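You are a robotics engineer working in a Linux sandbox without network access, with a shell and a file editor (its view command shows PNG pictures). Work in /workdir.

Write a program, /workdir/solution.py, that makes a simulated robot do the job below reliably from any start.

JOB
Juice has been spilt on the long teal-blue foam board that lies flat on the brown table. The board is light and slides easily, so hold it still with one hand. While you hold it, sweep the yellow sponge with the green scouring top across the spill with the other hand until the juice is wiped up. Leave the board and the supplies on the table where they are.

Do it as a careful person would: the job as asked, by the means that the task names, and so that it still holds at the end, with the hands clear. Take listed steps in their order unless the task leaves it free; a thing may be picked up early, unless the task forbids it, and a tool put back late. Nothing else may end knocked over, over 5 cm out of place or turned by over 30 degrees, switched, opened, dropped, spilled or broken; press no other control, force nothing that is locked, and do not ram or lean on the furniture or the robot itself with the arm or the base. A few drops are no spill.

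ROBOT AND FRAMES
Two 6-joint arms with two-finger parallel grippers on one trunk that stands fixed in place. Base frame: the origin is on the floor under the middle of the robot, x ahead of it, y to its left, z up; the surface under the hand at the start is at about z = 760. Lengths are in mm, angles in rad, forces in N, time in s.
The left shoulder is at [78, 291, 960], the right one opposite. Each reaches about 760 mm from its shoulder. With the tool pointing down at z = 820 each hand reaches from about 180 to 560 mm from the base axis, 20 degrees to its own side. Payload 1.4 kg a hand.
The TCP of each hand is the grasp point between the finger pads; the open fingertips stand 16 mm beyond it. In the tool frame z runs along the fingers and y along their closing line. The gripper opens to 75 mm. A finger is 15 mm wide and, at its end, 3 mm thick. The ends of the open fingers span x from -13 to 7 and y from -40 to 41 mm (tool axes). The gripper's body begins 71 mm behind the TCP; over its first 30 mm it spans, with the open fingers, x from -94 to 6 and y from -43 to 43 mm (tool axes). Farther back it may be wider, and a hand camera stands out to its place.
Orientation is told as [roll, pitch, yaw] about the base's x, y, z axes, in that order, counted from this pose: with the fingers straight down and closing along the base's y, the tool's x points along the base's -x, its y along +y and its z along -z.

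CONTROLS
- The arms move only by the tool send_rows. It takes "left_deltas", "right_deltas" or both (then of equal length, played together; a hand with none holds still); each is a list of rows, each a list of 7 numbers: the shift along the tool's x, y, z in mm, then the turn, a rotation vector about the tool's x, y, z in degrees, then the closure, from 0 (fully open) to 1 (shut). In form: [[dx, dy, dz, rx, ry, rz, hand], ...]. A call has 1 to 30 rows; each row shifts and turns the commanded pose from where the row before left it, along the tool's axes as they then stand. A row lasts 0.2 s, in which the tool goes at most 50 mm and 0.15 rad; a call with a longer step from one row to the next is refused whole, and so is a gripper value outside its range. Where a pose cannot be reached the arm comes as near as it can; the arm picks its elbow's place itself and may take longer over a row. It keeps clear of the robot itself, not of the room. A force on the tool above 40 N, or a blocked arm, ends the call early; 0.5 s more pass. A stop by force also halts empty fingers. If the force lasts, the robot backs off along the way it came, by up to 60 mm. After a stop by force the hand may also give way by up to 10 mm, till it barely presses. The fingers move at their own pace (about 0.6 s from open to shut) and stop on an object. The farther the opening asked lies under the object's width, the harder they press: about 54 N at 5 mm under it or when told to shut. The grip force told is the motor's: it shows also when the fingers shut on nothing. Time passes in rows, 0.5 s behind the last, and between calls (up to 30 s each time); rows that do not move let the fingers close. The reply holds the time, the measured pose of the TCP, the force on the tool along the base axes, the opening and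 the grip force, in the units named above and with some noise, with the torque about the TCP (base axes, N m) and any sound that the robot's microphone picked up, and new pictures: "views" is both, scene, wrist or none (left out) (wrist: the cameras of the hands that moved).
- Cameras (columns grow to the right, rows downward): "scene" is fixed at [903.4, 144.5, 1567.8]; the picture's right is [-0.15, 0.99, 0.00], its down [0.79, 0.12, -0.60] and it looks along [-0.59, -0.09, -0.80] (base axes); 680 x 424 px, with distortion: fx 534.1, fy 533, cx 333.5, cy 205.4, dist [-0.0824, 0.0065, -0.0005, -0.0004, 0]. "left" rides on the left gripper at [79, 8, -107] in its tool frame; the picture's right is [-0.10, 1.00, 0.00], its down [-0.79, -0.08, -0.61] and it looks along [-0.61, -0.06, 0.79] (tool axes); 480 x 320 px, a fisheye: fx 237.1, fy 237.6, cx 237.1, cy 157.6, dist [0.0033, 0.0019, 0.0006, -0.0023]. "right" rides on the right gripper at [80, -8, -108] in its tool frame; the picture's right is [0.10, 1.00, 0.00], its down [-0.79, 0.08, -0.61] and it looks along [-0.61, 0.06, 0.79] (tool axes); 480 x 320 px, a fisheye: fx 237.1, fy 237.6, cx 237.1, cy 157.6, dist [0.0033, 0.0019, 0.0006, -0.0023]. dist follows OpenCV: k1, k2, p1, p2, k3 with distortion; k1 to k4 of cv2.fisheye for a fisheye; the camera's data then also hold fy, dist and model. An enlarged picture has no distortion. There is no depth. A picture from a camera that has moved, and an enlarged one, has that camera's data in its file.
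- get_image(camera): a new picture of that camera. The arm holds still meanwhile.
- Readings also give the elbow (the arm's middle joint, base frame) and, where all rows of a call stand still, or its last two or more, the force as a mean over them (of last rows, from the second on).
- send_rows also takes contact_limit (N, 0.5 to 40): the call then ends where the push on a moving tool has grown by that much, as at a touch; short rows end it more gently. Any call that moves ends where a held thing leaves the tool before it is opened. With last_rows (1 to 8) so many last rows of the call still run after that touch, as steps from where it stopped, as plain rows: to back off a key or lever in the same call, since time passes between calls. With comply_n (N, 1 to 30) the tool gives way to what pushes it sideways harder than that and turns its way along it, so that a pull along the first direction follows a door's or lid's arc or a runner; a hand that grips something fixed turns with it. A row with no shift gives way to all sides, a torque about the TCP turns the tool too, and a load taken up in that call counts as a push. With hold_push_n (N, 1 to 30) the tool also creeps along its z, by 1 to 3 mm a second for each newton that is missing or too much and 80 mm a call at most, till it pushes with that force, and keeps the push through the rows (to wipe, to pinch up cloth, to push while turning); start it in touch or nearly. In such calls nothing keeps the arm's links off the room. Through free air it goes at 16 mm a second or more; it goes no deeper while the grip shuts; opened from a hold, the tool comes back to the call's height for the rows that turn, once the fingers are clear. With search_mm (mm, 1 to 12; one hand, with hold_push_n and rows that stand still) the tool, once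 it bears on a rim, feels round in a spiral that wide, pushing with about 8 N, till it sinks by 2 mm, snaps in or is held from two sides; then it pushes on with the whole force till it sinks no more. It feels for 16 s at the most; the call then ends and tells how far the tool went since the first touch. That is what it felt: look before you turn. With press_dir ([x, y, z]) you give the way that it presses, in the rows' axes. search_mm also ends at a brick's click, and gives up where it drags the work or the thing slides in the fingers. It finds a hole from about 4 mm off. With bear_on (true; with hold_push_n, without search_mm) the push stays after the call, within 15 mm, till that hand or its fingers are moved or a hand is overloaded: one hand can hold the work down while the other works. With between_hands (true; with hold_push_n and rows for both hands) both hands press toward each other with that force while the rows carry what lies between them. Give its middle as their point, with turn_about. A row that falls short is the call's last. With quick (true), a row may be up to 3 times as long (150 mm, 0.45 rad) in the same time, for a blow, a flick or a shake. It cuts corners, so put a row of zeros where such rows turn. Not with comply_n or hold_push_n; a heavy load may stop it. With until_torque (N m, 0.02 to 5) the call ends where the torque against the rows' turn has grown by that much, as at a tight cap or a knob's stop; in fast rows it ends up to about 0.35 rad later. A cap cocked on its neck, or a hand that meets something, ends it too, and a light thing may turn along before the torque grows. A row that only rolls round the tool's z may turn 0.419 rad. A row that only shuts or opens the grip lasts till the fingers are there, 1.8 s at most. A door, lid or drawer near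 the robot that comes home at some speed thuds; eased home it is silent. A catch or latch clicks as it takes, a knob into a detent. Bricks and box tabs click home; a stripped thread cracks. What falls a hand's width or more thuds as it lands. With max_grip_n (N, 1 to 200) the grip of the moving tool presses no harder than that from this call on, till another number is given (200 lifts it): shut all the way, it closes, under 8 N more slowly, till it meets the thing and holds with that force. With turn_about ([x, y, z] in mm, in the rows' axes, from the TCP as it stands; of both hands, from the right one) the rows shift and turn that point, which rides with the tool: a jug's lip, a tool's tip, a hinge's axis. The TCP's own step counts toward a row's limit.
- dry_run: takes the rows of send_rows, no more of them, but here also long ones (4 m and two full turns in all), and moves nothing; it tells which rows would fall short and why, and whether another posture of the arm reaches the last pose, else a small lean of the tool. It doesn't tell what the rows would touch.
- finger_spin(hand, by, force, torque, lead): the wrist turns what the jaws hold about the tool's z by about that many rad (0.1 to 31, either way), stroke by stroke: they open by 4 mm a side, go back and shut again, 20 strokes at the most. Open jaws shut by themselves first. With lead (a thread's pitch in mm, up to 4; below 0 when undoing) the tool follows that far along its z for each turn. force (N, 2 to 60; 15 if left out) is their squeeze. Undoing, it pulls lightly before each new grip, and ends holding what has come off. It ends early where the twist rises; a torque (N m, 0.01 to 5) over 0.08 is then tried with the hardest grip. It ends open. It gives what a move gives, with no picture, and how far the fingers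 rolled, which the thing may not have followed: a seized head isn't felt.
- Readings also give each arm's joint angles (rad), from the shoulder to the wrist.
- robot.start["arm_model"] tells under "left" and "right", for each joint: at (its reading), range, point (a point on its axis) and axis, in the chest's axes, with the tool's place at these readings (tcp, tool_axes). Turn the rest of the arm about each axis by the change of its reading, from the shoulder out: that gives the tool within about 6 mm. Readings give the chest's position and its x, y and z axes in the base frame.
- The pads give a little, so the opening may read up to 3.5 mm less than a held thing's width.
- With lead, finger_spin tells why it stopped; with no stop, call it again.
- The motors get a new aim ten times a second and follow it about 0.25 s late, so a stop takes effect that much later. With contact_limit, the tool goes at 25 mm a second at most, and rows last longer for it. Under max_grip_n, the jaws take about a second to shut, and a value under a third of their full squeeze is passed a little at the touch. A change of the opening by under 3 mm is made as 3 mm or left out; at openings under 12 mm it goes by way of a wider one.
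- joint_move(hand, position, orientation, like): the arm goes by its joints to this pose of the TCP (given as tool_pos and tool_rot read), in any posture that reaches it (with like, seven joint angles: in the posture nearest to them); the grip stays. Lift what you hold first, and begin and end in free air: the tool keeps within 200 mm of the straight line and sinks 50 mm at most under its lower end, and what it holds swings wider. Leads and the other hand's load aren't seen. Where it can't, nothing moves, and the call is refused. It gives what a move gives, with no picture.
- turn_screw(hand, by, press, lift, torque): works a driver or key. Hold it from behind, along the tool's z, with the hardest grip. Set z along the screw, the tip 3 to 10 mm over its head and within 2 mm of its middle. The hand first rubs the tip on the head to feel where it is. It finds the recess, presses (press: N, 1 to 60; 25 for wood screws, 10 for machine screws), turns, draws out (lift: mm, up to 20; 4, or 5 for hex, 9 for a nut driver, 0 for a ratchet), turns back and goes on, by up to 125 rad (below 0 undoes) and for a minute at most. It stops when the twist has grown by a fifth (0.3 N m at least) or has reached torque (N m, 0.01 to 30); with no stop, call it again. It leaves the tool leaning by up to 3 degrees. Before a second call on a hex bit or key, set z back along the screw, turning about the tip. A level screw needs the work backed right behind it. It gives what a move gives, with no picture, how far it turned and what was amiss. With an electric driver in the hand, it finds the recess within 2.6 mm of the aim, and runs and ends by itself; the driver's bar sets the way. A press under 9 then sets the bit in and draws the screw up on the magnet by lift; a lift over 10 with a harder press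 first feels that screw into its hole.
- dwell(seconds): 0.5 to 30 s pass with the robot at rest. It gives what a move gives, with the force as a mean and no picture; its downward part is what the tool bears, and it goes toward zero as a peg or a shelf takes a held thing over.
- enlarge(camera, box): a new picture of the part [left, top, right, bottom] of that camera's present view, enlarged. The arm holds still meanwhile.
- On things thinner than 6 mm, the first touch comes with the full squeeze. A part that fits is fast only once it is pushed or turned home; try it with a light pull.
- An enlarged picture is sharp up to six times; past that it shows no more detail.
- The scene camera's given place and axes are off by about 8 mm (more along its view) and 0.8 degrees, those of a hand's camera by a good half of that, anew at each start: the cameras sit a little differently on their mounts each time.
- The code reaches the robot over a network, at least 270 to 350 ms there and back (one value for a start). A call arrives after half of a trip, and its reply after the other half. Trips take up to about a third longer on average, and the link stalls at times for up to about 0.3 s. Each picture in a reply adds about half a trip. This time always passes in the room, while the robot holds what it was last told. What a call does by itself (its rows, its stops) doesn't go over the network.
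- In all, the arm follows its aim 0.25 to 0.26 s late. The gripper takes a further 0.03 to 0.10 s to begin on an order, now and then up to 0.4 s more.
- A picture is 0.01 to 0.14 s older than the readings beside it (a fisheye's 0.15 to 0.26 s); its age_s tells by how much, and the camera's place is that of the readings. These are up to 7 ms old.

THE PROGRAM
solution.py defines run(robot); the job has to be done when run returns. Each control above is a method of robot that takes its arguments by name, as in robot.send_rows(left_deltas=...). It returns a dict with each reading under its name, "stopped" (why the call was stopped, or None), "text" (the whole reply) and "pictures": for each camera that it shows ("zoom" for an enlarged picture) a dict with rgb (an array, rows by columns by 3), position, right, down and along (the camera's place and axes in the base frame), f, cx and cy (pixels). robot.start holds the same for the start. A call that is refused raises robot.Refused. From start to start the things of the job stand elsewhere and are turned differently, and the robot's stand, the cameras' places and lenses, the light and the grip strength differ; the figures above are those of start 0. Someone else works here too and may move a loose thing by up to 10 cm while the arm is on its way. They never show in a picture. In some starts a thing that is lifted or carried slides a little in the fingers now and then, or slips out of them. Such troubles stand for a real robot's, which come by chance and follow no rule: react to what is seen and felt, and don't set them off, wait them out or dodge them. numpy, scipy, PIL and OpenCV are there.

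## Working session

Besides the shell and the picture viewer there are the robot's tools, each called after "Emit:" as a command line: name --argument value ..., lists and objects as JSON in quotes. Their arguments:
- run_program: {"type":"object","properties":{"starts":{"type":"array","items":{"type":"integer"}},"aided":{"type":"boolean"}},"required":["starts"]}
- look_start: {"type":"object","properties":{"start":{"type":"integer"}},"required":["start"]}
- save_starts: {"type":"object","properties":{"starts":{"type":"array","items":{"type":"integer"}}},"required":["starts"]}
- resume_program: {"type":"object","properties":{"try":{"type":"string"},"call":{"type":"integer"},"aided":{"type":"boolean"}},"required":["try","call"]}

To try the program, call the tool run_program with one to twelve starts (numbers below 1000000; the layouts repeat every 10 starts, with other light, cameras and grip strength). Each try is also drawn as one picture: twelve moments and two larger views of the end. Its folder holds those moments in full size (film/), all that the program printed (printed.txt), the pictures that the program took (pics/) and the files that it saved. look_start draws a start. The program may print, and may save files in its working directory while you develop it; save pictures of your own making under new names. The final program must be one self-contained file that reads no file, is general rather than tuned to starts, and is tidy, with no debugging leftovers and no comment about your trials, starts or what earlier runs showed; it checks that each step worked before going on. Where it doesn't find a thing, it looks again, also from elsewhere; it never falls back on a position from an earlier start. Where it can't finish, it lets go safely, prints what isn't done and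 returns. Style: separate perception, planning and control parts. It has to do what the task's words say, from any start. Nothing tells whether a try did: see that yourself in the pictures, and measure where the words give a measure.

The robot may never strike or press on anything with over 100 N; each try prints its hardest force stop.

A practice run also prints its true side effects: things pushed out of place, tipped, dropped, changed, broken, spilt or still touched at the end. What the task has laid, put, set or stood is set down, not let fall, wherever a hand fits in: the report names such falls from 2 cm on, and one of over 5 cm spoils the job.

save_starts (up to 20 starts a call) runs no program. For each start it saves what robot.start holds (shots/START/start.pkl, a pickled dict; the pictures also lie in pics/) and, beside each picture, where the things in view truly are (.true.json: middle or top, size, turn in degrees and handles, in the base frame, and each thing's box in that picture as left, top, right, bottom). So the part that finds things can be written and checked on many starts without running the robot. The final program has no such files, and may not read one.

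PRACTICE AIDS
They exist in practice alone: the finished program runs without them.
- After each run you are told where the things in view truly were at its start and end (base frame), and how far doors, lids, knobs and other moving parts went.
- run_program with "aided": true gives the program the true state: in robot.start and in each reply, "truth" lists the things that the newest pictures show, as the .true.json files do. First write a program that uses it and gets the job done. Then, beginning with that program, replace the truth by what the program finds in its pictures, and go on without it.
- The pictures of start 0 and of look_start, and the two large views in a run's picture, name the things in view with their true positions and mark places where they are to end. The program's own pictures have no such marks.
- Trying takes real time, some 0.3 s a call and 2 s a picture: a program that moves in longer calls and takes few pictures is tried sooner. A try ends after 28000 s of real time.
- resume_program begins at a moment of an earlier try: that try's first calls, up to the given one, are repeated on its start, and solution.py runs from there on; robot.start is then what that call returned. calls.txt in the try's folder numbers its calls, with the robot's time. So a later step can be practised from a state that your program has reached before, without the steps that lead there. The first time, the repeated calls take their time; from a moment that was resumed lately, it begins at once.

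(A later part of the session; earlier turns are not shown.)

```bash
cd /workdir; wc -l my/main.py; cat my/mk.sh; sed -n 1,330p my/main.py
```

```text
1117 my/main.py
#!/bin/bash
# usage: mk.sh [stop_at]
cd /workdir
cat my/main.py my/dev.py > solution.py
if [ -n "$1" ]; then sed -i "s/^STOP_AT = None/STOP_AT = \"$1\"/" solution.py; fi
python3 -c "import ast;ast.parse(open('solution.py').read())"
"""Wipe a juice spill off a foam board: one hand holds the board down, the other works the sponge.

Lengths are in mm. A pose is [x, y, z, heading, tilt, roll], its angles in degrees: the
heading turns the hand about the vertical, the tilt points the fingers forward along the
heading, and the roll leans the hand sideways about the heading.
"""

from dataclasses import dataclass, replace
from itertools import product

import cv2
import numpy as np
from scipy.optimize import least_squares
from scipy.sparse import coo_matrix
from scipy.sparse.csgraph import dijkstra
from scipy.spatial import cKDTree
from scipy.spatial.transform import Rotation

TABLE_Z = 760.0
BOARD_Z = TABLE_Z + 5.0
BOARD_SIZE = np.array([600.0, 220.0])
SPONGE_SIZE = np.array([93.0, 63.0])
SPONGE_HEIGHT = 34.0
SPONGE_CORNER = 8.0     # radius
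SCOURER_THICKNESS = 6.0
FINGERTIPS = np.array([[x, y, 16.0] for x in (-13.0, 7.0) for y in (-39.0, 39.0)])
OPEN_TIPS = np.array([[5.0, -38.0, 14.5], [5.0, 38.0, 14.5]])  # the corners that a hand's camera sees
FINGERS_DOWN = np.diag([-1.0, 1.0, -1.0])
OPEN, SHUT = 0.0, 1.0


class Mishap(Exception):
    """A step did not work; it may be tried again."""


class GiveUp(Exception):
    """The job cannot be finished."""


# ----------------------------------------------------------------------------- geometry

def direction(heading):
    return np.array([np.cos(np.radians(heading)), np.sin(np.radians(heading))])


def heading_of(vector):
    return np.degrees(np.arctan2(vector[1], vector[0]))


def half_turn(angle):
    """The same line's direction, between -90 and 90 degrees."""
    return (angle + 90.0) % 180.0 - 90.0


def turn_matrix(rotation_vector):
    return Rotation.from_rotvec(rotation_vector).as_matrix()


def tool_axes(poses):
    """The tool's x, y and z axes, as columns, for one pose or many."""
    angles = np.asarray(poses, float)[..., [3, 5, 4]] * [1, 1, -1]
    return Rotation.from_euler("ZXY", angles, degrees=True).as_matrix() @ FINGERS_DOWN


def make_pose(place, z, heading, tilt, roll=0.0):
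    return np.array([place[0], place[1], z, heading, tilt, roll], float)


def raised(pose, by):
    return pose + [0, 0, by, 0, 0, 0]


def tip_drop(pose):
    """How far the lowest fingertip lies under the TCP."""
    return -(FINGERTIPS @ tool_axes(pose)[2]).min()


def drawn_back(pose, z):
    """The pose drawn back along the fingers till no fingertip is under this height."""
    fingers = tool_axes(pose)[:, 2]
    return np.r_[pose[:3] + max(0.0, z + tip_drop(pose) - pose[2]) * fingers / fingers[2], pose[3:]]


def interpolate(start, end, step, turn=6.0):
    """Evenly spaced poses after start, up to and including end."""
    change = end - start
    count = int(np.ceil(max(1.0, np.linalg.norm(change[:3]) / step, np.linalg.norm(change[3:]) / turn)))
    return start + np.outer(np.arange(1, count + 1) / count, change)


@dataclass
class Patch:
    """A level rectangle; its heading runs along the first of its two sizes."""
    centre: np.ndarray
    heading: float
    size: np.ndarray

    @classmethod
    def around(cls, points):
        centre, size, angle = cv2.minAreaRect(np.asarray(points, np.float32))
        if size[0] < size[1]:
            size, angle = size[::-1], angle + 90.0
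        return cls(np.array(centre), half_turn(angle), np.array(size))

    @property
    def axes(self):
        return np.array([direction(self.heading), direction(self.heading + 90.0)])

    def to_local(self, points):
        return (points - self.centre) @ self.axes.T

    def to_world(self, local):
        return self.centre + np.asarray(local) @ self.axes

    def outside(self, points):
        """How far points lie outside the rectangle; negative inside."""
        return (np.abs(self.to_local(points)) - self.size / 2).max(axis=-1)

    def facing(self, heading):
        """The same rectangle, its heading given as the one of the two that is nearer to this one."""
        return replace(self, heading=heading + half_turn(self.heading - heading))

    def matches(self, other, distance, angle):
        return (np.linalg.norm(self.centre - other.centre) < distance
                and abs(half_turn(self.heading - other.heading)) < angle)


@dataclass
class Sponge(Patch):
    """The sponge's green top, at the height that it was seen at."""
    top: float = TABLE_Z + SPONGE_HEIGHT

    @property
    def bottom(self):
        return self.top - SPONGE_HEIGHT


class Kinematics:
    """Forward and inverse kinematics of one arm, for many postures at once."""

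    ELBOW, WRIST_PITCH, WRIST_YAW = 2, 3, 4

    def __init__(self, model, chest):
        self.moving = [i for i, axis in enumerate(model["axis"]) if any(axis)]
        self.rest = np.array(model["at"])[self.moving]
        self.limits = np.array(model["range"])[self.moving].T
        self.points = np.array(model["point"])[self.moving] + chest
        self.spindles = np.array(model["axis"])[self.moving]
        self.spindles /= np.linalg.norm(self.spindles, axis=1, keepdims=True)
        self.tcp = np.array(model["tcp"]) + chest
        self.axes = Rotation.from_matrix(np.transpose(model["tool_axes"])).as_matrix()

    def forward(self, joints):
        """The TCP, the tool's axes, and each joint's place and axis."""
        joints = np.atleast_2d(joints)
        turn = np.tile(np.eye(3), (len(joints), 1, 1))
        shift = np.zeros((len(joints), 3))
        points, spindles = [], []
        for point, spindle, angle in zip(self.points, self.spindles, (joints - self.rest).T):
            points.append(turn @ point + shift)
            spindles.append(turn @ spindle)
            turn = turn @ turn_matrix(np.outer(angle, spindle))
            shift = points[-1] - turn @ point
        return turn @ self.tcp + shift, turn @ self.axes, np.stack(points, 1), np.stack(spindles, 1)

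    def inverse(self, poses):
        """Joint angles nearest to the poses, and whether each pose is reached with room to spare."""
        poses = np.atleast_2d(poses)
        goal_axes = tool_axes(poses)
        joints = np.tile([0.4, 0.6, 1.5, 0.6, 1.57, 0.0], (len(poses), 1))
        lever = 200.0
        unsolved = np.ones(len(poses), bool)
        for _ in range(25):
            tcp, axes, points, spindles = self.forward(joints[unsolved])
            twist = Rotation.from_matrix(goal_axes[unsolved] @ axes.transpose(0, 2, 1)).as_rotvec()
            error = np.hstack([poses[unsolved, :3] - tcp, lever * twist])
            jacobian = np.concatenate([np.cross(spindles, tcp[:, None] - points), lever * spindles], axis=2)
            normal = jacobian @ jacobian.transpose(0, 2, 1) + 50.0 * np.eye(6)
            step = np.linalg.solve(normal, jacobian @ error[..., None])[..., 0]
            step /= np.maximum(1.0, np.abs(step).max(axis=1, keepdims=True) / 0.4)
            joints[unsolved] = np.clip(joints[unsolved] + step, *self.limits)
            unsolved[unsolved.copy()] = np.abs(error).max(axis=1) > 0.3
            if not unsolved.any():
                break
        room = np.minimum(joints - self.limits[0], self.limits[1] - joints)
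        return joints, ~unsolved & (room.min(axis=1) > 0.1) & (room[:, self.ELBOW] > 0.5)


# --------------------------------------------------------------------------- perception

class Calibration:
    """How a camera, and the arm that carries it, differ from their readings."""

    def __init__(self, kinematics=None):
        self.kinematics = kinematics
        degree = np.radians(1.0)
        if kinematics is None:
            self.spread = np.r_[[6.0] * 3, [0.6 * degree] * 3]
        else:
            self.spread = np.r_[3.0, 3.0, 5.0, [0.4 * degree] * 3, np.array([0.8, 0.8, 1.2, 1.5, 1.5, 2.2]) * degree]
        self.values = np.zeros(len(self.spread))  # camera shift, camera turn, joint offsets
        self.fingertips = None                    # a view that showed them, and their pixels in it

    @property
    def joint_offsets(self):
        return self.values[6:]


class View:
    """A picture with the model of the camera that took it."""

    def __init__(self, picture, calibration, joints=None):
        self.colours = cv2.GaussianBlur(picture["rgb"].astype(np.float32), (0, 0), 0.8) + 1.0
        self.calibration, self.joints = calibration, joints
        self.origin = np.array(picture["position"], float)
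        self.axes = np.column_stack([picture["right"], picture["down"], picture["along"]])
        self.focal = np.array([picture["f"], picture.get("fy", picture["f"])])
        self.middle = np.array([picture["cx"], picture["cy"]])
        self.fisheye = picture.get("model") == "fisheye"
        dist = list(picture.get("dist", [0.0, 0.0]))
        self.lens = (dist if self.fisheye else dist[:2])[::-1] + [1.0]
        if joints is not None:
            self.tcp, self.tool = (part[0] for part in calibration.kinematics.forward(joints)[:2])

    def camera(self):
        """The camera's calibrated place and axes."""
        values = self.calibration.values
        origin, axes = self.origin + self.axes @ values[:3], self.axes @ turn_matrix(values[3:6])
        if self.joints is None:
            return origin, axes
        tcp, tool, _, _ = self.calibration.kinematics.forward(self.joints + values[6:])
        turn = tool[0] @ self.tool.T
        return tcp[0] + turn @ (origin - self.tcp), turn @ axes

    def open_fingertips(self):
        """The pixels at which the ends of the two open fingers should show."""
        values = self.calibration.values
        tips = (self.tcp + OPEN_TIPS @ self.tool.T - self.origin) @ self.axes
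        return self.pixels_of((tips - values[:3]) @ turn_matrix(values[3:6]))

    def rays(self, pixels):
        """Unit sight lines through the pixels, in the camera's axes."""
        flat = (np.asarray(pixels, float) - self.middle) / self.focal
        seen = np.linalg.norm(flat, axis=1) + 1e-9
        ideal = seen
        for _ in range(6):
            ideal = seen / np.polyval(self.lens, ideal ** 2)
        angle = ideal if self.fisheye else np.arctan(ideal)
        return np.column_stack([flat * (np.sin(angle) / seen)[:, None], np.cos(angle)])

    def cast(self, rays, z):
        """Where the sight lines meet a level plane, and how many mm a pixel spans there."""
        origin, axes = self.camera()
        lines = rays @ axes.T
        steepness = np.maximum(-lines[:, 2], 0.02)
        reach = (origin[2] - z) / steepness
        return origin[:2] + lines[:, :2] * reach[:, None], reach / (self.focal[0] * np.sqrt(steepness))

    def pixels_of(self, local):
        """The pixels of points given in the camera's axes."""
        radius = np.linalg.norm(local[..., :2], axis=-1) + 1e-9
        angle = np.minimum(np.arctan2(radius, local[..., 2]), 1.3)
        ideal = angle if self.fisheye else np.minimum(np.tan(angle), 1.5)
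        scale = ideal * np.polyval(self.lens, ideal ** 2) / radius
        return local[..., :2] * scale[..., None] * self.focal + self.middle

    def plan_view(self, grid, z):
        """The colours seen at a grid of places on a level plane; black where out of sight."""
        origin, axes = self.camera()
        points = np.concatenate([grid, np.full(grid.shape[:-1] + (1,), z)], axis=-1)
        pixels = self.pixels_of((points - origin) @ axes).astype(np.float32)
        return cv2.remap(self.colours, pixels, None, cv2.INTER_LINEAR, borderValue=(1, 1, 1))


def channels(colours):
    return np.moveaxis(colours, -1, 0)


def is_teal(colours):
    red, green, blue = channels(colours)
    return (red < 0.55 * blue) & (green > 0.65 * blue) & (green < 1.1 * blue) & (blue > 70)


def is_green(colours):
    """Pale green counts too: the scourer washes out when it is seen at a flat angle."""
    red, green, blue = channels(colours)
    return (1.82 * green > red + blue) & (green > 1.03 * np.maximum(red, blue) + 3)


def is_yellow(colours):
    """Olive counts too: the foam takes that colour in the light off the board."""
    red, green, blue = channels(colours)
    return (green > 0.72 * red) & (red > 0.6 * green) & (red > 1.2 * blue) & (blue < 0.65 * green) & (green > 20)


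def is_juice(colours, board_colours):
    """Redder and less blue than the bare board round it; shade only darkens and glare only brightens."""
    red, green, blue = channels(colours)
    bare_red, bare_green, bare_blue = channels(board_colours)
    return ((red > bare_red + 0.16 * bare_blue) & (blue < 0.9 * bare_blue) & (green > 0.66 * bare_green)
            & (blue > 0.58 * green))


def is_table(colours):
    red, green, blue = channels(colours)
    return ((red > 1.15 * green) & (red < 2.0 * green) & (red > 30)
            & (green > 0.95 * blue) & (green < 1.65 * blue))


def opened(mask, size):
    disc = cv2.getStructuringElement(cv2.MORPH_ELLIPSE, (size, size))
    return cv2.morphologyEx(mask.astype(np.uint8), cv2.MORPH_OPEN, disc) > 0


def grown(mask, size):
    return cv2.dilate(mask.astype(np.uint8), cv2.getStructuringElement(cv2.MORPH_ELLIPSE, (size, size))) > 0


def blobs(mask, least):
    """The mask's connected parts with at least so many pixels, the largest first."""
    count, labels, stats, _ = cv2.connectedComponentsWithStats(mask.astype(np.uint8), connectivity=4)
    areas = stats[:, cv2.CC_STAT_AREA]
    return [labels == i for i in sorted(range(1, count), key=lambda i: -areas[i]) if areas[i] >= least]


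def outline(mask):
    contours, _ = cv2.findContours(mask.astype(np.uint8), cv2.RETR_EXTERNAL, cv2.CHAIN_APPROX_NONE)
    return max(contours, key=len)[:, 0]
```

```bash
cd /workdir; sed -n 330,740p my/main.py
```

```text
def damped(misses, tolerance):
    """Residuals for a fit in which misses far beyond the tolerance count for little."""
    return 0.5 * np.sign(misses) * np.sqrt(np.log1p((misses / tolerance) ** 2))


def surface_z(board, place):
    return BOARD_Z if board.outside(place) < 0 else TABLE_Z


def within_reach(places):
    return (places[..., 0] > 130) & (places[..., 0] < 800) & (np.abs(places[..., 1]) < 680)


def board_edges(view):
    """Sight lines to the outline of the board, or None where it is not in the picture."""
    red, green, blue = channels(view.colours)
    tealness = (green + blue) / 2 - red
    for blob in blobs(opened(is_teal(view.colours), 3), 2500):
        places, _ = view.cast(view.rays(outline(blob)), BOARD_Z)
        if within_reach(places).mean() < 0.8:
            continue
        level = tealness / np.median(tealness[blob])
        pixels = outline(blobs(grown(blob, 5) & (level > 0.5), 1)[0])
        pixels = pixels[((pixels > 3) & (pixels < np.array(level.shape[::-1]) - 4)).all(axis=1)]
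        at = pixels[:, 1], pixels[:, 0]
        slope = np.column_stack([g[at] for g in np.gradient(level)[::-1]])
        sharpness = (slope ** 2).sum(axis=1) + 1e-9
        exact = pixels + np.clip(slope * ((0.5 - level[at]) / sharpness)[:, None], -1.5, 1.5)
        exact = exact[sharpness > 0.1 ** 2]
        if len(exact) > 100:
            return view.rays(exact[::max(1, len(exact) // 120)])
    return None


def find_fingertips(view):
    """The pixels of the two open fingertips; None unless both stand out against the board."""
    expected = view.open_fingertips()
    tips = []
    for left, top in (expected - 22).astype(int):
        window = view.colours[top:top + 45, left:left + 45]
        teal = is_teal(window)
        if teal[:6].mean() < 0.95:
            return None
        fingers = blobs(window[..., 2] < 0.55 * np.median(window[teal][:, 2]), 40)
        if not fingers or not fingers[0][-1].any():
            return None
        down, across = np.nonzero(fingers[0])
        tips.append([left + across[down <= down.min() + 2].mean(), top + down.min() - 0.5])
    return np.array(tips) if (np.ptp(tips - expected, axis=0) < [20, 6]).all() else None


def find_board(views):
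    """Fit the board's rectangle to its edges in all views, and with it the cameras' calibrations."""
    edges = [(view, rays) for view in views if (rays := board_edges(view)) is not None]
    if not edges:
        return None
    cameras = list({id(view.calibration): view.calibration for view, _ in edges}.values())
    earlier = [camera.values for camera in cameras]
    bounds = np.cumsum([5] + [len(camera.spread) for camera in cameras])
    for view, _ in edges:
        if view.joints is not None and (pixels := find_fingertips(view)) is not None:
            view.calibration.fingertips = view, pixels
    tips = [camera.fingertips for camera in cameras if camera.fingertips]

    def apply(x):
        for camera, part in zip(cameras, np.split(x, bounds)[1:]):
            camera.values = part * camera.spread
        return Patch(x[:2] * 10, x[2], x[3:5] * 10)

    def edge_misses(board):
        cast = [view.cast(rays, BOARD_Z) for view, rays in edges]
        return np.concatenate([board.outside(places) / pixel for places, pixel in cast])

    def cost(x, tolerance):
        board = apply(x)
        tip_misses = np.ravel([view.open_fingertips() - pixels for view, pixels in tips])
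        return np.r_[damped(edge_misses(board), tolerance), tip_misses / 0.7, x[5:], (board.size - BOARD_SIZE) / 2.0]

    guess = Patch.around(np.vstack([view.cast(rays, BOARD_Z)[0] for view, rays in edges]))
    x = np.concatenate([guess.centre / 10, [guess.heading], guess.size / 10]
                       + [camera.values / camera.spread for camera in cameras])
    for tolerance in (12.0, 4.0, 1.2):
        x = least_squares(cost, x, args=(tolerance,), max_nfev=12, ftol=1e-3).x
    board = apply(x)
    if np.mean(np.abs(edge_misses(board)) < 2.0) < 0.55 or board.size.min() < 100:
        for camera, values in zip(cameras, earlier):
            camera.values = values
        return None
    board.heading %= 180.0
    return board


def board_grid(board, cell=2.0, rim=8.0):
    along, across = (np.arange(rim - half, half - rim, cell) for half in board.size / 2)
    return board.to_world(np.stack(np.meshgrid(along, across), axis=-1))


def find_spill(views, board):
    """The rectangle, square to the board, that holds all juice seen on it; None if there is none."""
    grid = board_grid(board)
    wet = np.zeros(grid.shape[:2], bool)
    for view in views:
        colours = view.plan_view(grid, BOARD_Z)
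        teal = is_teal(colours)
        weights = np.dstack([teal] * 3).astype(np.float32)
        bare = cv2.blur(colours * weights, (61, 61)) / (cv2.blur(weights, (61, 61)) + 1e-6)
        for blob in blobs(opened(is_juice(colours, bare), 2), 6):
            if teal[grown(blob, 13) & ~grown(blob, 5)].mean() > (0.4 if blob.sum() > 100 else 0.8):
                wet |= grown(blob, 3)
    if not wet.any():
        return None
    local = board.to_local(grid[wet])
    low, high = local.min(axis=0), local.max(axis=0)
    return Patch(board.to_world((low + high) / 2), board.heading, high - low)


def green_tops(colours):
    """Green blobs, each without the olive foam under it, which is darker and warmer than the scourer."""
    red, _, blue = channels(colours)
    for blob in blobs(opened(is_green(colours), 3), 60):
        scourer = blob & (blue >= np.percentile(blue[blob], 80))
        warmth = np.median(red[scourer] / blue[scourer])
        yield from blobs(opened(blob & (red < 1.3 * warmth * blue + 2), 3), 60)[:1]


def fit_scourer(view, rays, guess):
    """The green layer whose silhouette suits these sight lines best, its slant, and by how many pixels each misses it."""
    origin, axes = view.camera()

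    def misses(x):
        turn = Rotation.from_euler("ZYX", x[3:], degrees=True).as_matrix()
        eye, lines = (origin - x[:3]) @ turn, rays @ axes.T @ turn
        steepness = np.maximum(-lines[:, 2], 0.02)
        reach = (eye[2] + np.linspace(0.0, SCOURER_THICKNESS, 4)[:, None]) / steepness
        beyond = np.abs(eye[:2] + lines[:, :2] * reach[..., None]) - SPONGE_SIZE / 2 + SPONGE_CORNER
        outside = np.linalg.norm(np.maximum(beyond, 0), axis=-1) + np.minimum(beyond.max(axis=-1), 0) - SPONGE_CORNER
        return (outside * view.focal[0] * np.sqrt(steepness) / reach).min(axis=0)

    def cost(x, tolerance):
        return np.r_[damped(misses(x), tolerance), (x[2] - guess.top) / 4.0, x[4:] / 2.0]

    x = np.r_[guess.centre, guess.top, guess.heading, 0.0, 0.0]
    for tolerance in (6.0, 1.5):
        x = least_squares(cost, x, args=(tolerance,), max_nfev=25).x
    return Sponge(x[:2], half_turn(x[3]), SPONGE_SIZE, x[2]), np.hypot(*x[4:]), misses(x)


def find_sponge(view, board, expected=None):
    """The green top, next to yellow, that is most like the sponge's, and whether its place is sure and it lies flat.

    A place is sure when the whole top shows, or when a good part of its edge shows where it is expected.
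    """
    yellow = opened(is_yellow(view.colours), 2)
    found = []
    for blob in green_tops(view.colours):
        pixels = outline(blob)
        rays = view.rays(pixels[::max(1, len(pixels) // 100)])
        places, _ = view.cast(rays, TABLE_Z + SPONGE_HEIGHT)
        rough = Patch.around(places)
        if not (grown(blob, 11) & yellow).any() or not within_reach(rough.centre):
            continue
        guesses = [Sponge(rough.centre, rough.heading, SPONGE_SIZE, surface_z(board, rough.centre) + SPONGE_HEIGHT)]
        if expected is not None and expected.outside(rough.centre) < 30:
            guesses.append(replace(expected, top=guesses[0].top))
        for guess in guesses:
            sponge, slant, misses = fit_scourer(view, rays, guess)
            share = np.mean(np.abs(misses) < 3.0)
            filled = cv2.contourArea(view.cast(rays, sponge.top)[0].astype(np.float32)) / SPONGE_SIZE.prod()
            if 0.15 < filled < 1.8:
                flat = slant < 10 and abs(sponge.top - guess.top) < 15
                whole = flat and share > 0.8 and filled > 0.85
                confirmed = (flat and share > 0.45 and np.mean(misses > 3.0) < 0.1
                             and expected is not None and sponge.matches(expected, 10, 10))
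                found.append((2 * whole + confirmed + share * min(filled, 1.0), sponge, whole or confirmed))
    return max(found, key=lambda item: item[0])[1:] if found else (None, False)


class Ground:
    """A map of the distance from each place on the table to the nearest thing that stands on it."""

    CELL = 4.0
    MARGIN = 7.0  # things are larger than their outline in the map
    CORNER = np.array([60.0, -700.0])
    TRUNK = Patch(np.zeros(2), 0.0, np.array([330.0, 320.0]))

    def __init__(self, view, earlier_views, board, hold):
        steps = np.meshgrid(np.arange(210), np.arange(350), indexing="ij")
        grid = self.CORNER + self.CELL * np.stack(steps, axis=-1)
        near_edge = board.centre[0] - board.size[1] / 2
        free = (board.outside(grid) < 12) | (grid[..., 0] < near_edge + 20) | self.bare_table(view, grid)
        for earlier in earlier_views:
            free |= ~grown(~self.bare_table(earlier, grid), 7)
        taken = (self.TRUNK.outside(grid) < 0) | (np.linalg.norm(grid - hold[:2], axis=-1) < 75)
        for blob in blobs(opened(~free, 5), 150):
            taken |= blob
        self.distance = self.CELL * (cv2.distanceTransform((~taken).astype(np.uint8), cv2.DIST_L2, 5)
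                                     - cv2.distanceTransform(taken.astype(np.uint8), cv2.DIST_L2, 5)) - self.MARGIN

    @staticmethod
    def bare_table(view, grid):
        """Where the view shows the table, or just the sponge on it."""
        colours = view.plan_view(grid, TABLE_Z)
        green = opened(is_green(colours), 3)
        bare = opened(is_table(colours), 3) | grown(green, 3) | (is_yellow(colours) & grown(green, 21))
        return ~opened(~bare, 3)

    def room_at(self, places):
        cells = np.round((places[..., :2] - self.CORNER) / self.CELL).astype(int)
        cells = np.clip(cells, 0, np.array(self.distance.shape) - 1)
        return self.distance[cells[..., 0], cells[..., 1]]


# ----------------------------------------------------------------------------- planning

GRIP_DEPTH = 21.5      # of the fingertips under the sponge's top
ROLL_DEPTH = 0.3       # more for each degree of roll, which lifts one of the fingers
HOVER = 38.0           # of the fingertips over the sponge's top, before and after the grip
CARRY_LIFT = 20.0      # low, so that a sponge that slips out has no fall to speak of
PRESS_DEPTH = 22.0     # the soft arm turns this into a push of a few newtons
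STROKE_COUNT = 6
OVERRUN = 50.0         # of a stroke past the spill; the dragging hand trails by about half of it

# Balls that enclose the open hand and its camera: x, y, z in the tool's axes, and radius.
HAND_BALLS = np.array(
    [[x, side * y, z, radius] for side in (-1, 1) for x, y, z, radius in
     [(-3, 39, 8, 9), (-8, 44, -20, 13), (-8, 53, -58, 16), (-45, 54, -72, 16), (-78, 54, -72, 16), (88, 8, -118, 20)]]
    + [[-44, 0, -95, 50], [-44, 0, -130, 42]], float)


@dataclass
class Grip:
    """How the hand stands to the sponge: from which end it comes, its tilt and roll, and how far behind the middle."""
    flip: float
    tilt: float
    roll: float
    behind: float
    depth: float = GRIP_DEPTH

    def pose(self, sponge, height=-np.inf):
        """The grip itself, or the pose on the way into it with the lower fingertip this high over the sponge's top."""
        heading = (sponge.heading + self.flip + 180.0) % 360.0 - 180.0
        pose = make_pose(sponge.centre - self.behind * direction(heading), sponge.top, heading, self.tilt)
        pose += [0, 0, tip_drop(pose) - self.depth - ROLL_DEPTH * abs(self.roll), 0, 0, self.roll]
        return drawn_back(pose, sponge.top + height)


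@dataclass
class Plan:
    """One trip of the sponge: how it is taken, the hand's heading while it wipes, how it is left."""
    take: Grip
    wipe_heading: float
    leave: Grip


def clearances(kinematics, ground, poses):
    """For each pose and each part of hand and wrist, its room to the things on the table; -inf if out of reach."""
    joints, reached = kinematics.inverse(poses)
    tcp, axes, points, _ = kinematics.forward(joints)
    balls = tcp[:, None] + HAND_BALLS[:, :3] @ axes.transpose(0, 2, 1)
    wrist = points[:, [kinematics.WRIST_PITCH, kinematics.WRIST_YAW]]
    room = np.hstack([ground.room_at(balls) - HAND_BALLS[:, 3], ground.room_at(wrist) - 45])
    behind_tips = HAND_BALLS[:, 2] < -30
    high_enough = (balls[..., 2] - HAND_BALLS[:, 3])[:, behind_tips].min(axis=1) > BOARD_Z + 18
    return np.where((reached & high_enough)[:, None], room, -np.inf)


def cramp(room, ample):
    """For each row of parts, a cost that grows steeply as their room shrinks below what is ample."""
    return (np.maximum(0.0, ample - room) ** 2).sum(axis=-1)


def route(kinematics, ground, start, goal):
    """Poses that lead round the things on the table: a search over places and the share of the turn made."""
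    pitch, margin = 25.0, 6
    change = goal - start
    target = np.r_[np.round(change[:2] / pitch), max(3, np.linalg.norm(change[2:] * [0.4, 1, 1, 1]) // 12)]
    across = [np.arange(min(0, steps) - margin, max(0, steps) + margin + 1) for steps in target[:2]]
    nodes = np.stack(np.meshgrid(*across, np.arange(target[2] + 1)), axis=-1).reshape(-1, 3)
    poses = start + np.outer(nodes[:, 2] / target[2], change - np.r_[pitch * target[:2], np.zeros(4)])
    poses[:, :2] += pitch * nodes[:, :2]
    room = np.column_stack([clearances(kinematics, ground, poses), ground.room_at(poses) - SPONGE_SIZE[0] / 2])
    risk = 1.0 + np.minimum(cramp(room, 40.0) / 100, 1000.0)
    a, b = cKDTree(nodes).query_pairs(1.8, output_type="ndarray").T
    costs = np.linalg.norm((poses[a] - poses[b]) * [1, 1, 1, 2, 2, 2], axis=1) * (risk[a] + risk[b]) + 1.0
    first, last = (np.flatnonzero((nodes == node).all(axis=1))[0] for node in (0, target))
    _, onward = dijkstra(coo_matrix((costs, (a, b)), shape=(len(nodes),) * 2), False, last, True)
    way = [first]
    while way[-1] != last:
        way.append(onward[way[-1]])
    way = poses[way]
    return [*(way[:-2] + 2 * way[1:-1] + way[2:]) / 4, goal]


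def best_grip(kinematics, ground, sponge, grip):
    """This grip with the roll that gives it most room, and its merit."""
    grips = [replace(grip, roll=roll) for roll in (0, -5, 5, -9, 9)]
    poses = np.array([[grip.pose(sponge), grip.pose(sponge, HOVER)] for grip in grips])
    heading = poses[0, 0, 3]
    if abs(heading) > 150:
        return grip, -np.inf
    room = clearances(kinematics, ground, poses.reshape(-1, 6)).reshape(len(grips), 2, -1).min(axis=1)
    merit = -cramp(room, 24.0) / 20 - 0.1 * poses[:, 0, 5] ** 2 - 0.02 * abs(heading)
    return grips[merit.argmax()], merit.max()


def stroke_places(spill, board, side):
    """Where the sponge's middle goes: from beside the spill to and fro along the board, lane by lane."""
    lanes = max(2, int(np.ceil(spill.size[1] / 35)))
    offsets = np.resize(((np.arange(lanes) + 0.5) / lanes - 0.5) * spill.size[1], max(STROKE_COUNT // 2, lanes))
    reach = side * (spill.size[0] / 2 + OVERRUN)
    local = np.array([[end, offset] for offset in offsets for end in (reach, -reach, reach)])
    inner = board.size / 2 - 35
    return board.to_world(np.clip(board.to_local(spill.centre) + local, -inner, inner))


def stroke_poses(places, z, heading, grip):
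    """The aims for the strokes; pressed down, the soft wrist pitches up and the fingers creep forward."""
    return [make_pose(place - (grip.behind + 10) * direction(heading), z, heading, grip.tilt - 4) for place in places]


def best_wipe_heading(kinematics, ground, places, grip):
    """The heading, as near to the arm's own as it can be, that reaches all strokes; and its merit."""
    along_arm = heading_of(places.mean(axis=0) - kinematics.points[0, :2])
    swings = np.array([0.0, -12.0, 12.0, -25.0, 25.0, -40.0, 40.0])
    poses = np.vstack([stroke_poses(places, BOARD_Z + 25, along_arm + swing, grip) for swing in swings])
    room = clearances(kinematics, ground, poses).reshape(len(swings), len(places), -1).min(axis=1)
    merit = -cramp(room, 24.0) / 20 - 0.1 * np.abs(swings)
    return along_arm + swings[merit.argmax()], merit.max()


def plan_trip(kinematics, ground, sponge, home, places):
    """The sponge keeps its place in the fingers, so one grip has to suit taking, wiping and leaving."""
    best, best_merit = None, -np.inf
    for flip, tilt, off_centre in product((0.0, 180.0), (0, 10, 18, 24, 30, 34, 38, 42), (0.0, 12.0)):
        grip = Grip(flip, tilt, 0.0, 0.25 * tilt + off_centre)
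        take, take_merit = best_grip(kinematics, ground, sponge, grip)
        leave, leave_merit = (take, take_merit) if home is None else best_grip(kinematics, ground, home, grip)
        heading, wipe_merit = (0.0, 0.0) if places is None else best_wipe_heading(kinematics, ground, places, grip)
        merit = min(take_merit, leave_merit) + wipe_merit - 0.15 * abs(tilt - 28) - 0.3 * off_centre
        if merit > best_merit:
            best, best_merit = Plan(take, heading, leave), merit
    return best


def hold_pose(board, spill, side):
    """Both fingertips on the board's middle line, clear of the strokes, on the holding hand's side."""
    along = board.to_local(spill.centre)[0] + side * (spill.size[0] / 2 + OVERRUN + 195)
    place = board.to_world([np.clip(along, 80 - board.size[0] / 2, board.size[0] / 2 - 80), 0.0])
    pose = make_pose(place, 0.0, 0.0, 0.0)
    return raised(pose, BOARD_Z + tip_drop(pose))


def board_look_pose(kinematics, place, behind, tilt):
    """A steep, close view of this place on the board, with the hand so far behind it."""
    heading = heading_of(place - kinematics.points[0, :2])
    return make_pose(place - behind * direction(heading), BOARD_Z + 140, heading, tilt)


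def table_look_pose(kinematics, ground, place):
    """A view from above with this place clear of the fingers, as high and wide as the arm has room for."""
    along_arm = heading_of(place - kinematics.points[0, :2])
    poses, costs = [], []
    for height, tilt, swing in product((255, 205, 155), (25, 12, 0), (0, -20, 20)):
        heading = along_arm + swing
        behind = (height + 50) * np.tan(np.radians(tilt + 19)) - 80 - 1.6 * tilt
        poses.append(make_pose(place - behind * direction(heading), TABLE_Z + height, heading, tilt))
        costs.append(0.1 * abs(heading) - 0.1 * height - 0.2 * tilt)
    return poses[np.argmin(cramp(clearances(kinematics, ground, np.array(poses)), 30.0) / 30 + costs)]


# ------------------------------------------------------------------------------ control

class Arm:
    """Turns poses into rows, allowing for the arm's calibration and its joints' friction."""

    FRICTION = np.array([0.004, 0.013, 0.009, 0.005, 0.004, 0.004])  # rad that each joint trails by

    def __init__(self, name, start):
        self.name = name
        self.side = 1.0 if name == "left" else -1.0
        self.kinematics = Kinematics(start["arm_model"][name], np.array(start["chest position"]))
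        self.calibration = Calibration(self.kinematics)
        self.closure = OPEN
        self.lead = np.zeros(6)
        self.read(start)
        self.anchor()

    def read(self, reply):
        self.joints = np.array(reply[f"{self.name}_joint angles"])[self.kinematics.moving]
        self.gap = reply[f"{self.name}_finger_gap"]
        self.pressing = bool(reply.get(f"{self.name}_still pressing with"))

    def measured(self):
        tcp, axes, _, _ = self.kinematics.forward(self.joints + self.calibration.joint_offsets)
        heading, roll, pitch = Rotation.from_matrix(axes[0] @ FINGERS_DOWN).as_euler("ZXY", degrees=True)
        return np.r_[tcp[0], heading, -pitch, roll]

    def anchor(self):
        """Reckon the next move from where the arm has really come to rest."""
        self.pose, self.aim = self.measured(), self.joints
        tcp, axes, _, _ = self.kinematics.forward(self.joints + self.lead)
        self.command = tcp[0], axes[0]

    def rows_through(self, poses, step=36.0):
        """Rows that take the tool through the poses, at most step mm in each."""
        path = []
        for pose in poses:
            path.extend(interpolate(self.pose, pose, step))
            self.pose = pose
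        commands = []
```

```bash
cd /workdir; sed -n 740,1120p my/main.py
```

```text
        commands = []
        for aim in self.kinematics.inverse(np.array(path))[0] - self.calibration.joint_offsets:
            self.lead = np.clip(self.lead + 2 * (aim - self.aim), -self.FRICTION, self.FRICTION)
            self.aim = aim
            commands.append(aim + self.lead)
        rows = []
        for tcp, axes in zip(*self.kinematics.forward(commands)[:2]):
            shift = self.command[1].T @ (tcp - self.command[0])
            turn = Rotation.from_matrix(self.command[1].T @ axes).as_rotvec(degrees=True)
            parts = int(np.ceil(max(1.0, np.linalg.norm(shift) / 48, np.linalg.norm(turn) / 8.4)))
            for _ in range(parts):
                rows.append([*(shift / parts).tolist(), *(turn / parts).tolist(), self.closure])
                shift = turn_matrix(np.radians(turn / parts)).T @ shift
            self.command = tcp, axes
        return rows

    def rows_at_ease(self):
        """Rows that bring the command back to where the tool is, so that nothing pulls at it."""
        self.pose, self.aim, self.lead = self.measured(), self.joints, np.zeros(6)
        return self.rows_through([self.pose])

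    def rows_up_to(self, z):
        """Rows that lift the tool straight up to this height, if it is lower."""
        return self.rows_through([raised(self.pose, z - self.pose[2])], 15) if self.pose[2] < z else []

    def rows_still(self, count, closure=None):
        if closure is not None:
            self.closure = closure
        return [[0.0] * 6 + [self.closure] for _ in range(count)]


class Body:
    """Both arms and the cameras, behind the robot's calls."""

    MAX_ROWS = 30

    def __init__(self, robot):
        self.robot = robot
        self.arms = {name: Arm(name, robot.start) for name in ("left", "right")}
        self.scene = Calibration()

    def views_in(self, reply):
        return {name: View(picture, self.arms[name].calibration, self.arms[name].joints)
                if name in self.arms else View(picture, self.scene)
                for name, picture in reply["pictures"].items()}

    def picture(self, camera):
        return self.views_in(self.robot.get_image(camera=camera))[camera]

    def send(self, **call):
        """One call; returns its views and what kept it from running to its end, if anything."""
        try:
            reply = self.robot.send_rows(**call)
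        except self.robot.Refused as refusal:
            return {}, f"a move was refused: {refusal}"
        for arm in self.arms.values():
            arm.read(reply)
        return self.views_in(reply), reply["stopped"] or ("out of reach" in reply["text"] and "a move fell short")

    def play(self, moves, views=None, **options):
        """Play each arm's rows together and return the views taken at the end."""
        length = max(map(len, moves.values())) + (2 if views else 0)
        moves = {arm: rows + arm.rows_still(length - len(rows)) for arm, rows in moves.items()}
        seen = {}
        for first in range(0, length, self.MAX_ROWS):
            call = {f"{arm.name}_deltas": rows[first:first + self.MAX_ROWS] for arm, rows in moves.items()}
            if views and first + self.MAX_ROWS >= length:
                call["views"] = views
            seen, trouble = self.send(**call, **options)
            if trouble:
                for arm in moves:
                    arm.anchor()
                raise Mishap(trouble)
        if any(np.linalg.norm((arm.measured() - arm.pose)[:3]) > 70 for arm in moves):
            raise Mishap("a hand did not get where it was sent")
        return seen

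    def attempt(self, moves):
        """Play rows that get a hand clear; a stop is told but ends nothing else."""
        try:
            self.play(moves)
        except Mishap as mishap:
            print(f"While getting clear: {mishap}")


class Job:
    """The steps of the job, each checked before the next."""

    HOLD_FORCE = 15.0
    GRIP_FORCE = 14.0
    FULL_GRIP = 30.0  # the least opening at that force when the fingers reach well down the sponge's sides
    ATTEMPTS = 10
    # The way into the grip: the fingertips' height over the sponge's top, and how well they must be centred there.
    STAGES = ((HOVER, 8.0), (6.0, 1.6), (-10.0, 3.5))

    def __init__(self, robot):
        self.body = Body(robot)
        self.wiper, self.holder = self.body.arms["right"], self.body.arms["left"]
        self.survey_views = list(self.body.views_in(robot.start).values())
        self.table_views = list(self.survey_views)  # all views that tell where the table is bare
        self.board = self.hold = self.ground = self.plan = None
        self.spill = None         # the juice that is still to be wiped
        self.spot = None          # where the juice was last seen
        self.sponge = None        # where the sponge was last seen or held
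        self.home = None          # where the sponge was first taken from
        self.sponge_out = False
        self.grip_height = 0.0    # of the TCP over the held sponge's bottom

    def do(self):
        for _ in range(self.ATTEMPTS):
            try:
                if self.spot is None:
                    self.survey()
                if self.spill is not None:
                    self.hold_board()
                    self.take_sponge()
                    self.wipe()
                if self.sponge_out:
                    self.take_sponge()
                    self.return_sponge()
                self.inspect()
                if self.spill is None:
                    return
            except Mishap as mishap:
                print(f"Trying again: {mishap}")
                if not self.sponge_is_held():
                    self.let_go()
        raise GiveUp("the sponge is not back in its place" if self.sponge_out and self.spill is None
                     else "the juice is not seen to be wiped up")

    def rows_to(self, goal):
        """Rows that take the wiping hand round the things on the table to the goal."""
        arm = self.wiper
        return arm.rows_through(route(arm.kinematics, self.ground, arm.pose, goal))

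    # Looking

    def survey(self):
        """Find the board and the spill, and bring each hand over its part of the board."""
        self.lift_hands(BOARD_Z + 100)
        views = self.survey_views
        board = find_board(views)
        for place in ([290.0, 0.0], [340.0, 120.0], [340.0, -120.0]):
            if board is not None:
                break
            moves = {arm: arm.rows_through([make_pose(np.add(place, [0, arm.side * 150]), TABLE_Z + 290, 0, 0)])
                     for arm in self.body.arms.values()}
            views = list(self.body.play(moves, views="both").values())
            board = find_board(views)
        if board is None:
            raise GiveUp("the board was not found, so nothing is wiped")
        self.board = board
        sightings = [find_sponge(view, board) for view in views]
        self.sponge = max(sightings, key=lambda item: (item[1], item[0] is not None))[0] or self.sponge
        spill = find_spill([view for view in views if view.joints is not None], board)
        if spill is not None and self.wiper.side * board.to_local(spill.centre)[0] < 0:
            self.wiper, self.holder = self.holder, self.wiper
        guesses = [Patch(board.to_world([self.wiper.side * along * board.size[0], 0]), board.heading, np.zeros(2))
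                   for along in (0.1, 0.35, -0.15)]
        for guess in guesses if spill is None else [spill] + guesses:
            over = raised(hold_pose(self.board, guess, self.holder.side), 90)
            look = board_look_pose(self.wiper.kinematics, guess.centre, 128, 0.0)
            moves = {self.holder: self.holder.rows_through([over]),
                     self.wiper: self.wiper.rows_still(2) + self.wiper.rows_through([look])}
            self.study_board(self.body.play(moves, views="both"))
            if self.spill is not None:
                return
        raise GiveUp("no juice was found on the board, so nothing is wiped")

    def study_board(self, views):
        """Take the board's place and the spill from new views."""
        board = find_board(list(views.values()))
        if board is None:
            raise Mishap("the board cannot be made out")
        self.board = board
        self.spill = find_spill([views[self.wiper.name]], board)
        self.spot = self.spill or self.spot
        self.map_table(views[self.wiper.name])
        self.wiper.anchor()

    def map_table(self, view):
        self.ground = Ground(view, self.table_views, self.board, self.holder.pose)
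        self.table_views.append(view)

    def check_board(self):
        """Make sure that the spill, and so the board, is still where it was seen; if not, survey anew."""
        view = self.body.picture(self.wiper.name)
        spill = find_spill([view], self.board)
        if spill is None or not spill.matches(self.spill, 15, 90):
            self.spot = self.spill = None
            self.survey_views = [view, self.body.picture("scene")]
            raise Mishap("the board has been moved")
        self.spot = self.spill = spill

    def inspect(self):
        """Look at the wiped part of the board again."""
        pose = board_look_pose(self.wiper.kinematics, self.spot.centre, 60, 10.0)
        self.study_board(self.body.play({self.wiper: self.rows_to(pose)}, views="both"))

    def look_for_sponge(self):
        """Find the sponge from above, where it was last seen or else across the table, and map what stands round it."""
        arm = self.wiper
        places = [np.array([x, arm.side * y]) for x, y in ((520.0, 120.0), (480.0, 260.0), (400.0, 0.0), (560.0, -30.0))]
        if self.sponge is not None:
            places.insert(0, self.sponge.centre)
        for _ in range(7):
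            if not places:
                break
            pose = table_look_pose(arm.kinematics, self.ground, places.pop(0))
            view = self.body.play({arm: self.rows_to(pose)}, views="wrist")[arm.name]
            arm.anchor()
            self.map_table(view)
            sponge, whole = find_sponge(view, self.board)
            if whole:
                self.sponge = sponge if self.sponge is None else sponge.facing(self.sponge.heading)
                return
            if sponge is not None:
                places.insert(0, sponge.centre)
        raise GiveUp("the sponge was not found lying flat")

    # Holding the board

    def board_is_held(self):
        """Whether the holding hand presses on the board, well inside its edges and clear of the strokes."""
        tips = self.holder.measured()
        along = self.holder.side * (self.board.to_local(tips[:2]) - self.board.to_local(self.spot.centre))[0]
        return (self.holder.pressing and abs(tips[2] - self.hold[2]) < 18
                and self.board.outside(tips[:2]) < -45 and along > self.spot.size[0] / 2 + OVERRUN + 140)

    def hold_board(self):
        """Press the board to the table with the open fingertips, and keep the push."""
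        arm = self.holder
        for _ in range(4):
            if self.hold is not None and self.board_is_held():
                return
            self.hold = hold_pose(self.board, self.spot, arm.side)
            arm.anchor()
            self.body.play({arm: arm.rows_up_to(self.hold[2] + 40) + arm.rows_through([raised(self.hold, 25)], 20)
                            + arm.rows_through([raised(self.hold, -4)], 6)})
            self.body.play({arm: arm.rows_still(8)}, hold_push_n=self.HOLD_FORCE, bear_on=True)
            if self.home is None:
                self.check_board()
        raise GiveUp("the board could not be held, so it is not wiped")

    # The sponge

    def sponge_is_held(self):
        """Whether the fingers have it by its two sides; by an edge alone it squashes much further."""
        return self.wiper.closure == SHUT and 15 < self.wiper.gap < SPONGE_SIZE[1] + 3

    def check_grip(self):
        if not self.sponge_is_held():
            raise Mishap("the sponge is not firmly in the fingers")

    def take_sponge(self):
        """Find the sponge, plan its trip, and grip it by its long sides."""
        if self.sponge_is_held():
            return
        arm = self.wiper
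        self.look_for_sponge()
        strokes = None if self.spill is None else stroke_places(self.spill, self.board, arm.side)
        plan = plan_trip(arm.kinematics, self.ground, self.sponge, self.home, strokes)
        if plan is None:
            raise GiveUp("the sponge lies where it cannot be gripped for the job")
        self.body.play({arm: self.rows_to(plan.take.pose(self.sponge, HOVER))})
        for height, tolerance in self.STAGES:
            self.line_up(plan.take, height, tolerance)
        self.close_on_sponge(plan.take)
        self.plan, self.home, self.sponge_out = plan, self.home or self.sponge, True

    def close_on_sponge(self, grip):
        """Shut the fingers; a sponge that squashes too far is caught too high up, and is gripped again deeper."""
        arm = self.wiper
        for deeper in (0.0, 3.5, 6.5):
            if arm.closure == SHUT:
                self.body.play({arm: arm.rows_still(4, OPEN)})
            self.line_up(replace(grip, depth=grip.depth + deeper), -np.inf, 6.0)
            self.body.play({arm: arm.rows_still(3, SHUT)}, max_grip_n=self.GRIP_FORCE)
            self.grip_height = arm.measured()[2] - self.sponge.bottom
            if arm.gap >= self.FULL_GRIP:
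                break
        self.check_grip()

    def line_up(self, grip, height, tolerance):
        """Bring the open fingers to this height and centre them on the sponge by the hand's camera."""
        arm = self.wiper
        for _ in range(6):
            view = self.body.play({arm: arm.rows_through([grip.pose(self.sponge, height)], 10)}, views="wrist")[arm.name]
            seen, whole = find_sponge(view, self.board, self.sponge)
            before, pose = self.sponge, arm.measured()
            self.sponge = before if seen is None else seen.facing(before.heading)
            if not whole or not self.sponge.matches(before, 30 if height >= HOVER else 10, 12):
                raise Mishap("the sponge is no longer where it was seen")
            if height < 0 and pose[2] - arm.pose[2] > 7:
                raise Mishap("a finger came down on top of the sponge")
            arm.anchor()
            aside = (np.r_[self.sponge.centre, self.sponge.top] - pose[:3]) @ tool_axes(pose)[:, 1]
            if abs(aside) < tolerance:
                return
        raise Mishap("the fingers could not be centred on the sponge")

    def carry(self, goal):
        """Take the sponge low over the table to just over the goal."""
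        arm = self.wiper
        above = np.r_[goal[:2], goal[2] + CARRY_LIFT, goal[3:]]
        rows = arm.rows_at_ease()
        self.body.play({arm: rows + arm.rows_up_to(max(arm.pose[2] + CARRY_LIFT - 5, above[2])) + self.rows_to(above)})
        self.check_grip()

    def wipe(self):
        """Carry the sponge to the board and sweep it to and fro across the spill."""
        arm = self.wiper
        places = stroke_places(self.spill, self.board, arm.side)
        heading, grip = self.plan.wipe_heading, self.plan.take
        strokes = stroke_poses(places, BOARD_Z + self.grip_height - PRESS_DEPTH, heading, grip)
        self.carry(make_pose(strokes[0], TABLE_Z + self.grip_height, heading, grip.tilt))
        self.hold_board()
        self.body.play({arm: arm.rows_through(strokes[:1], 10) + arm.rows_through(strokes[1:], 14)})
        self.check_grip()
        if not self.holder.pressing:
            raise Mishap("the hold on the board was lost")
        self.spill = None

    def return_sponge(self):
        """Set the sponge down where it lay, let go, and see that it is there."""
        arm = self.wiper
        down = self.plan.leave.pose(self.home)
        down[2] = self.home.bottom + self.grip_height
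        self.carry(down)
        self.body.play({arm: arm.rows_through([raised(down, -6)], 7)})
        self.check_grip()
        view = self.body.play({arm: self.rows_out()}, views="wrist")[arm.name]
        seen, whole = find_sponge(view, self.board, self.home)
        self.sponge = self.home if seen is None else seen.facing(self.home.heading)
        if not (whole and self.sponge.matches(self.home, 25, 15)):
            raise Mishap("the sponge does not lie in its place")
        self.sponge_out = False

    # Getting clear

    def rows_out(self):
        """Rows that open the wiping hand where it is and draw it back till it is well over the sponge."""
        arm = self.wiper
        rows = arm.rows_at_ease() + arm.rows_still(5, OPEN)
        return rows + arm.rows_through([drawn_back(arm.pose, TABLE_Z + SPONGE_HEIGHT + HOVER)], 12)

    def let_go(self):
        """Set down whatever is between the wiping hand's fingers, open them and draw them out."""
        arm = self.wiper
        if arm.closure == SHUT and self.sponge_out:
            pose = arm.measured()
            self.sponge = Sponge(pose[:2], pose[3] - self.plan.take.flip, SPONGE_SIZE)
            if arm.gap > 3:
                down = np.r_[pose[:2], surface_z(self.board, pose[:2]) + self.grip_height - 6, pose[3:]]
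                self.body.attempt({arm: arm.rows_at_ease() + arm.rows_through([down], 7)})
        self.body.attempt({arm: self.rows_out()})

    def clear_hands(self):
        """Let go of the sponge, if it is still held, and lift both hands off the work."""
        if self.wiper.closure == SHUT:
            self.let_go()
        self.lift_hands(BOARD_Z + 140)

    def lift_hands(self, z):
        for arm in self.body.arms.values():
            arm.anchor()
        self.body.attempt({arm: arm.rows_up_to(z) for arm in self.body.arms.values()})


def run(robot):
    job = Job(robot)
    try:
        job.do()
        print("The juice is wiped up and the sponge is back in its place.")
    except GiveUp as reason:
        print(f"Not done: {reason}.")
    finally:
        job.clear_hands()
```

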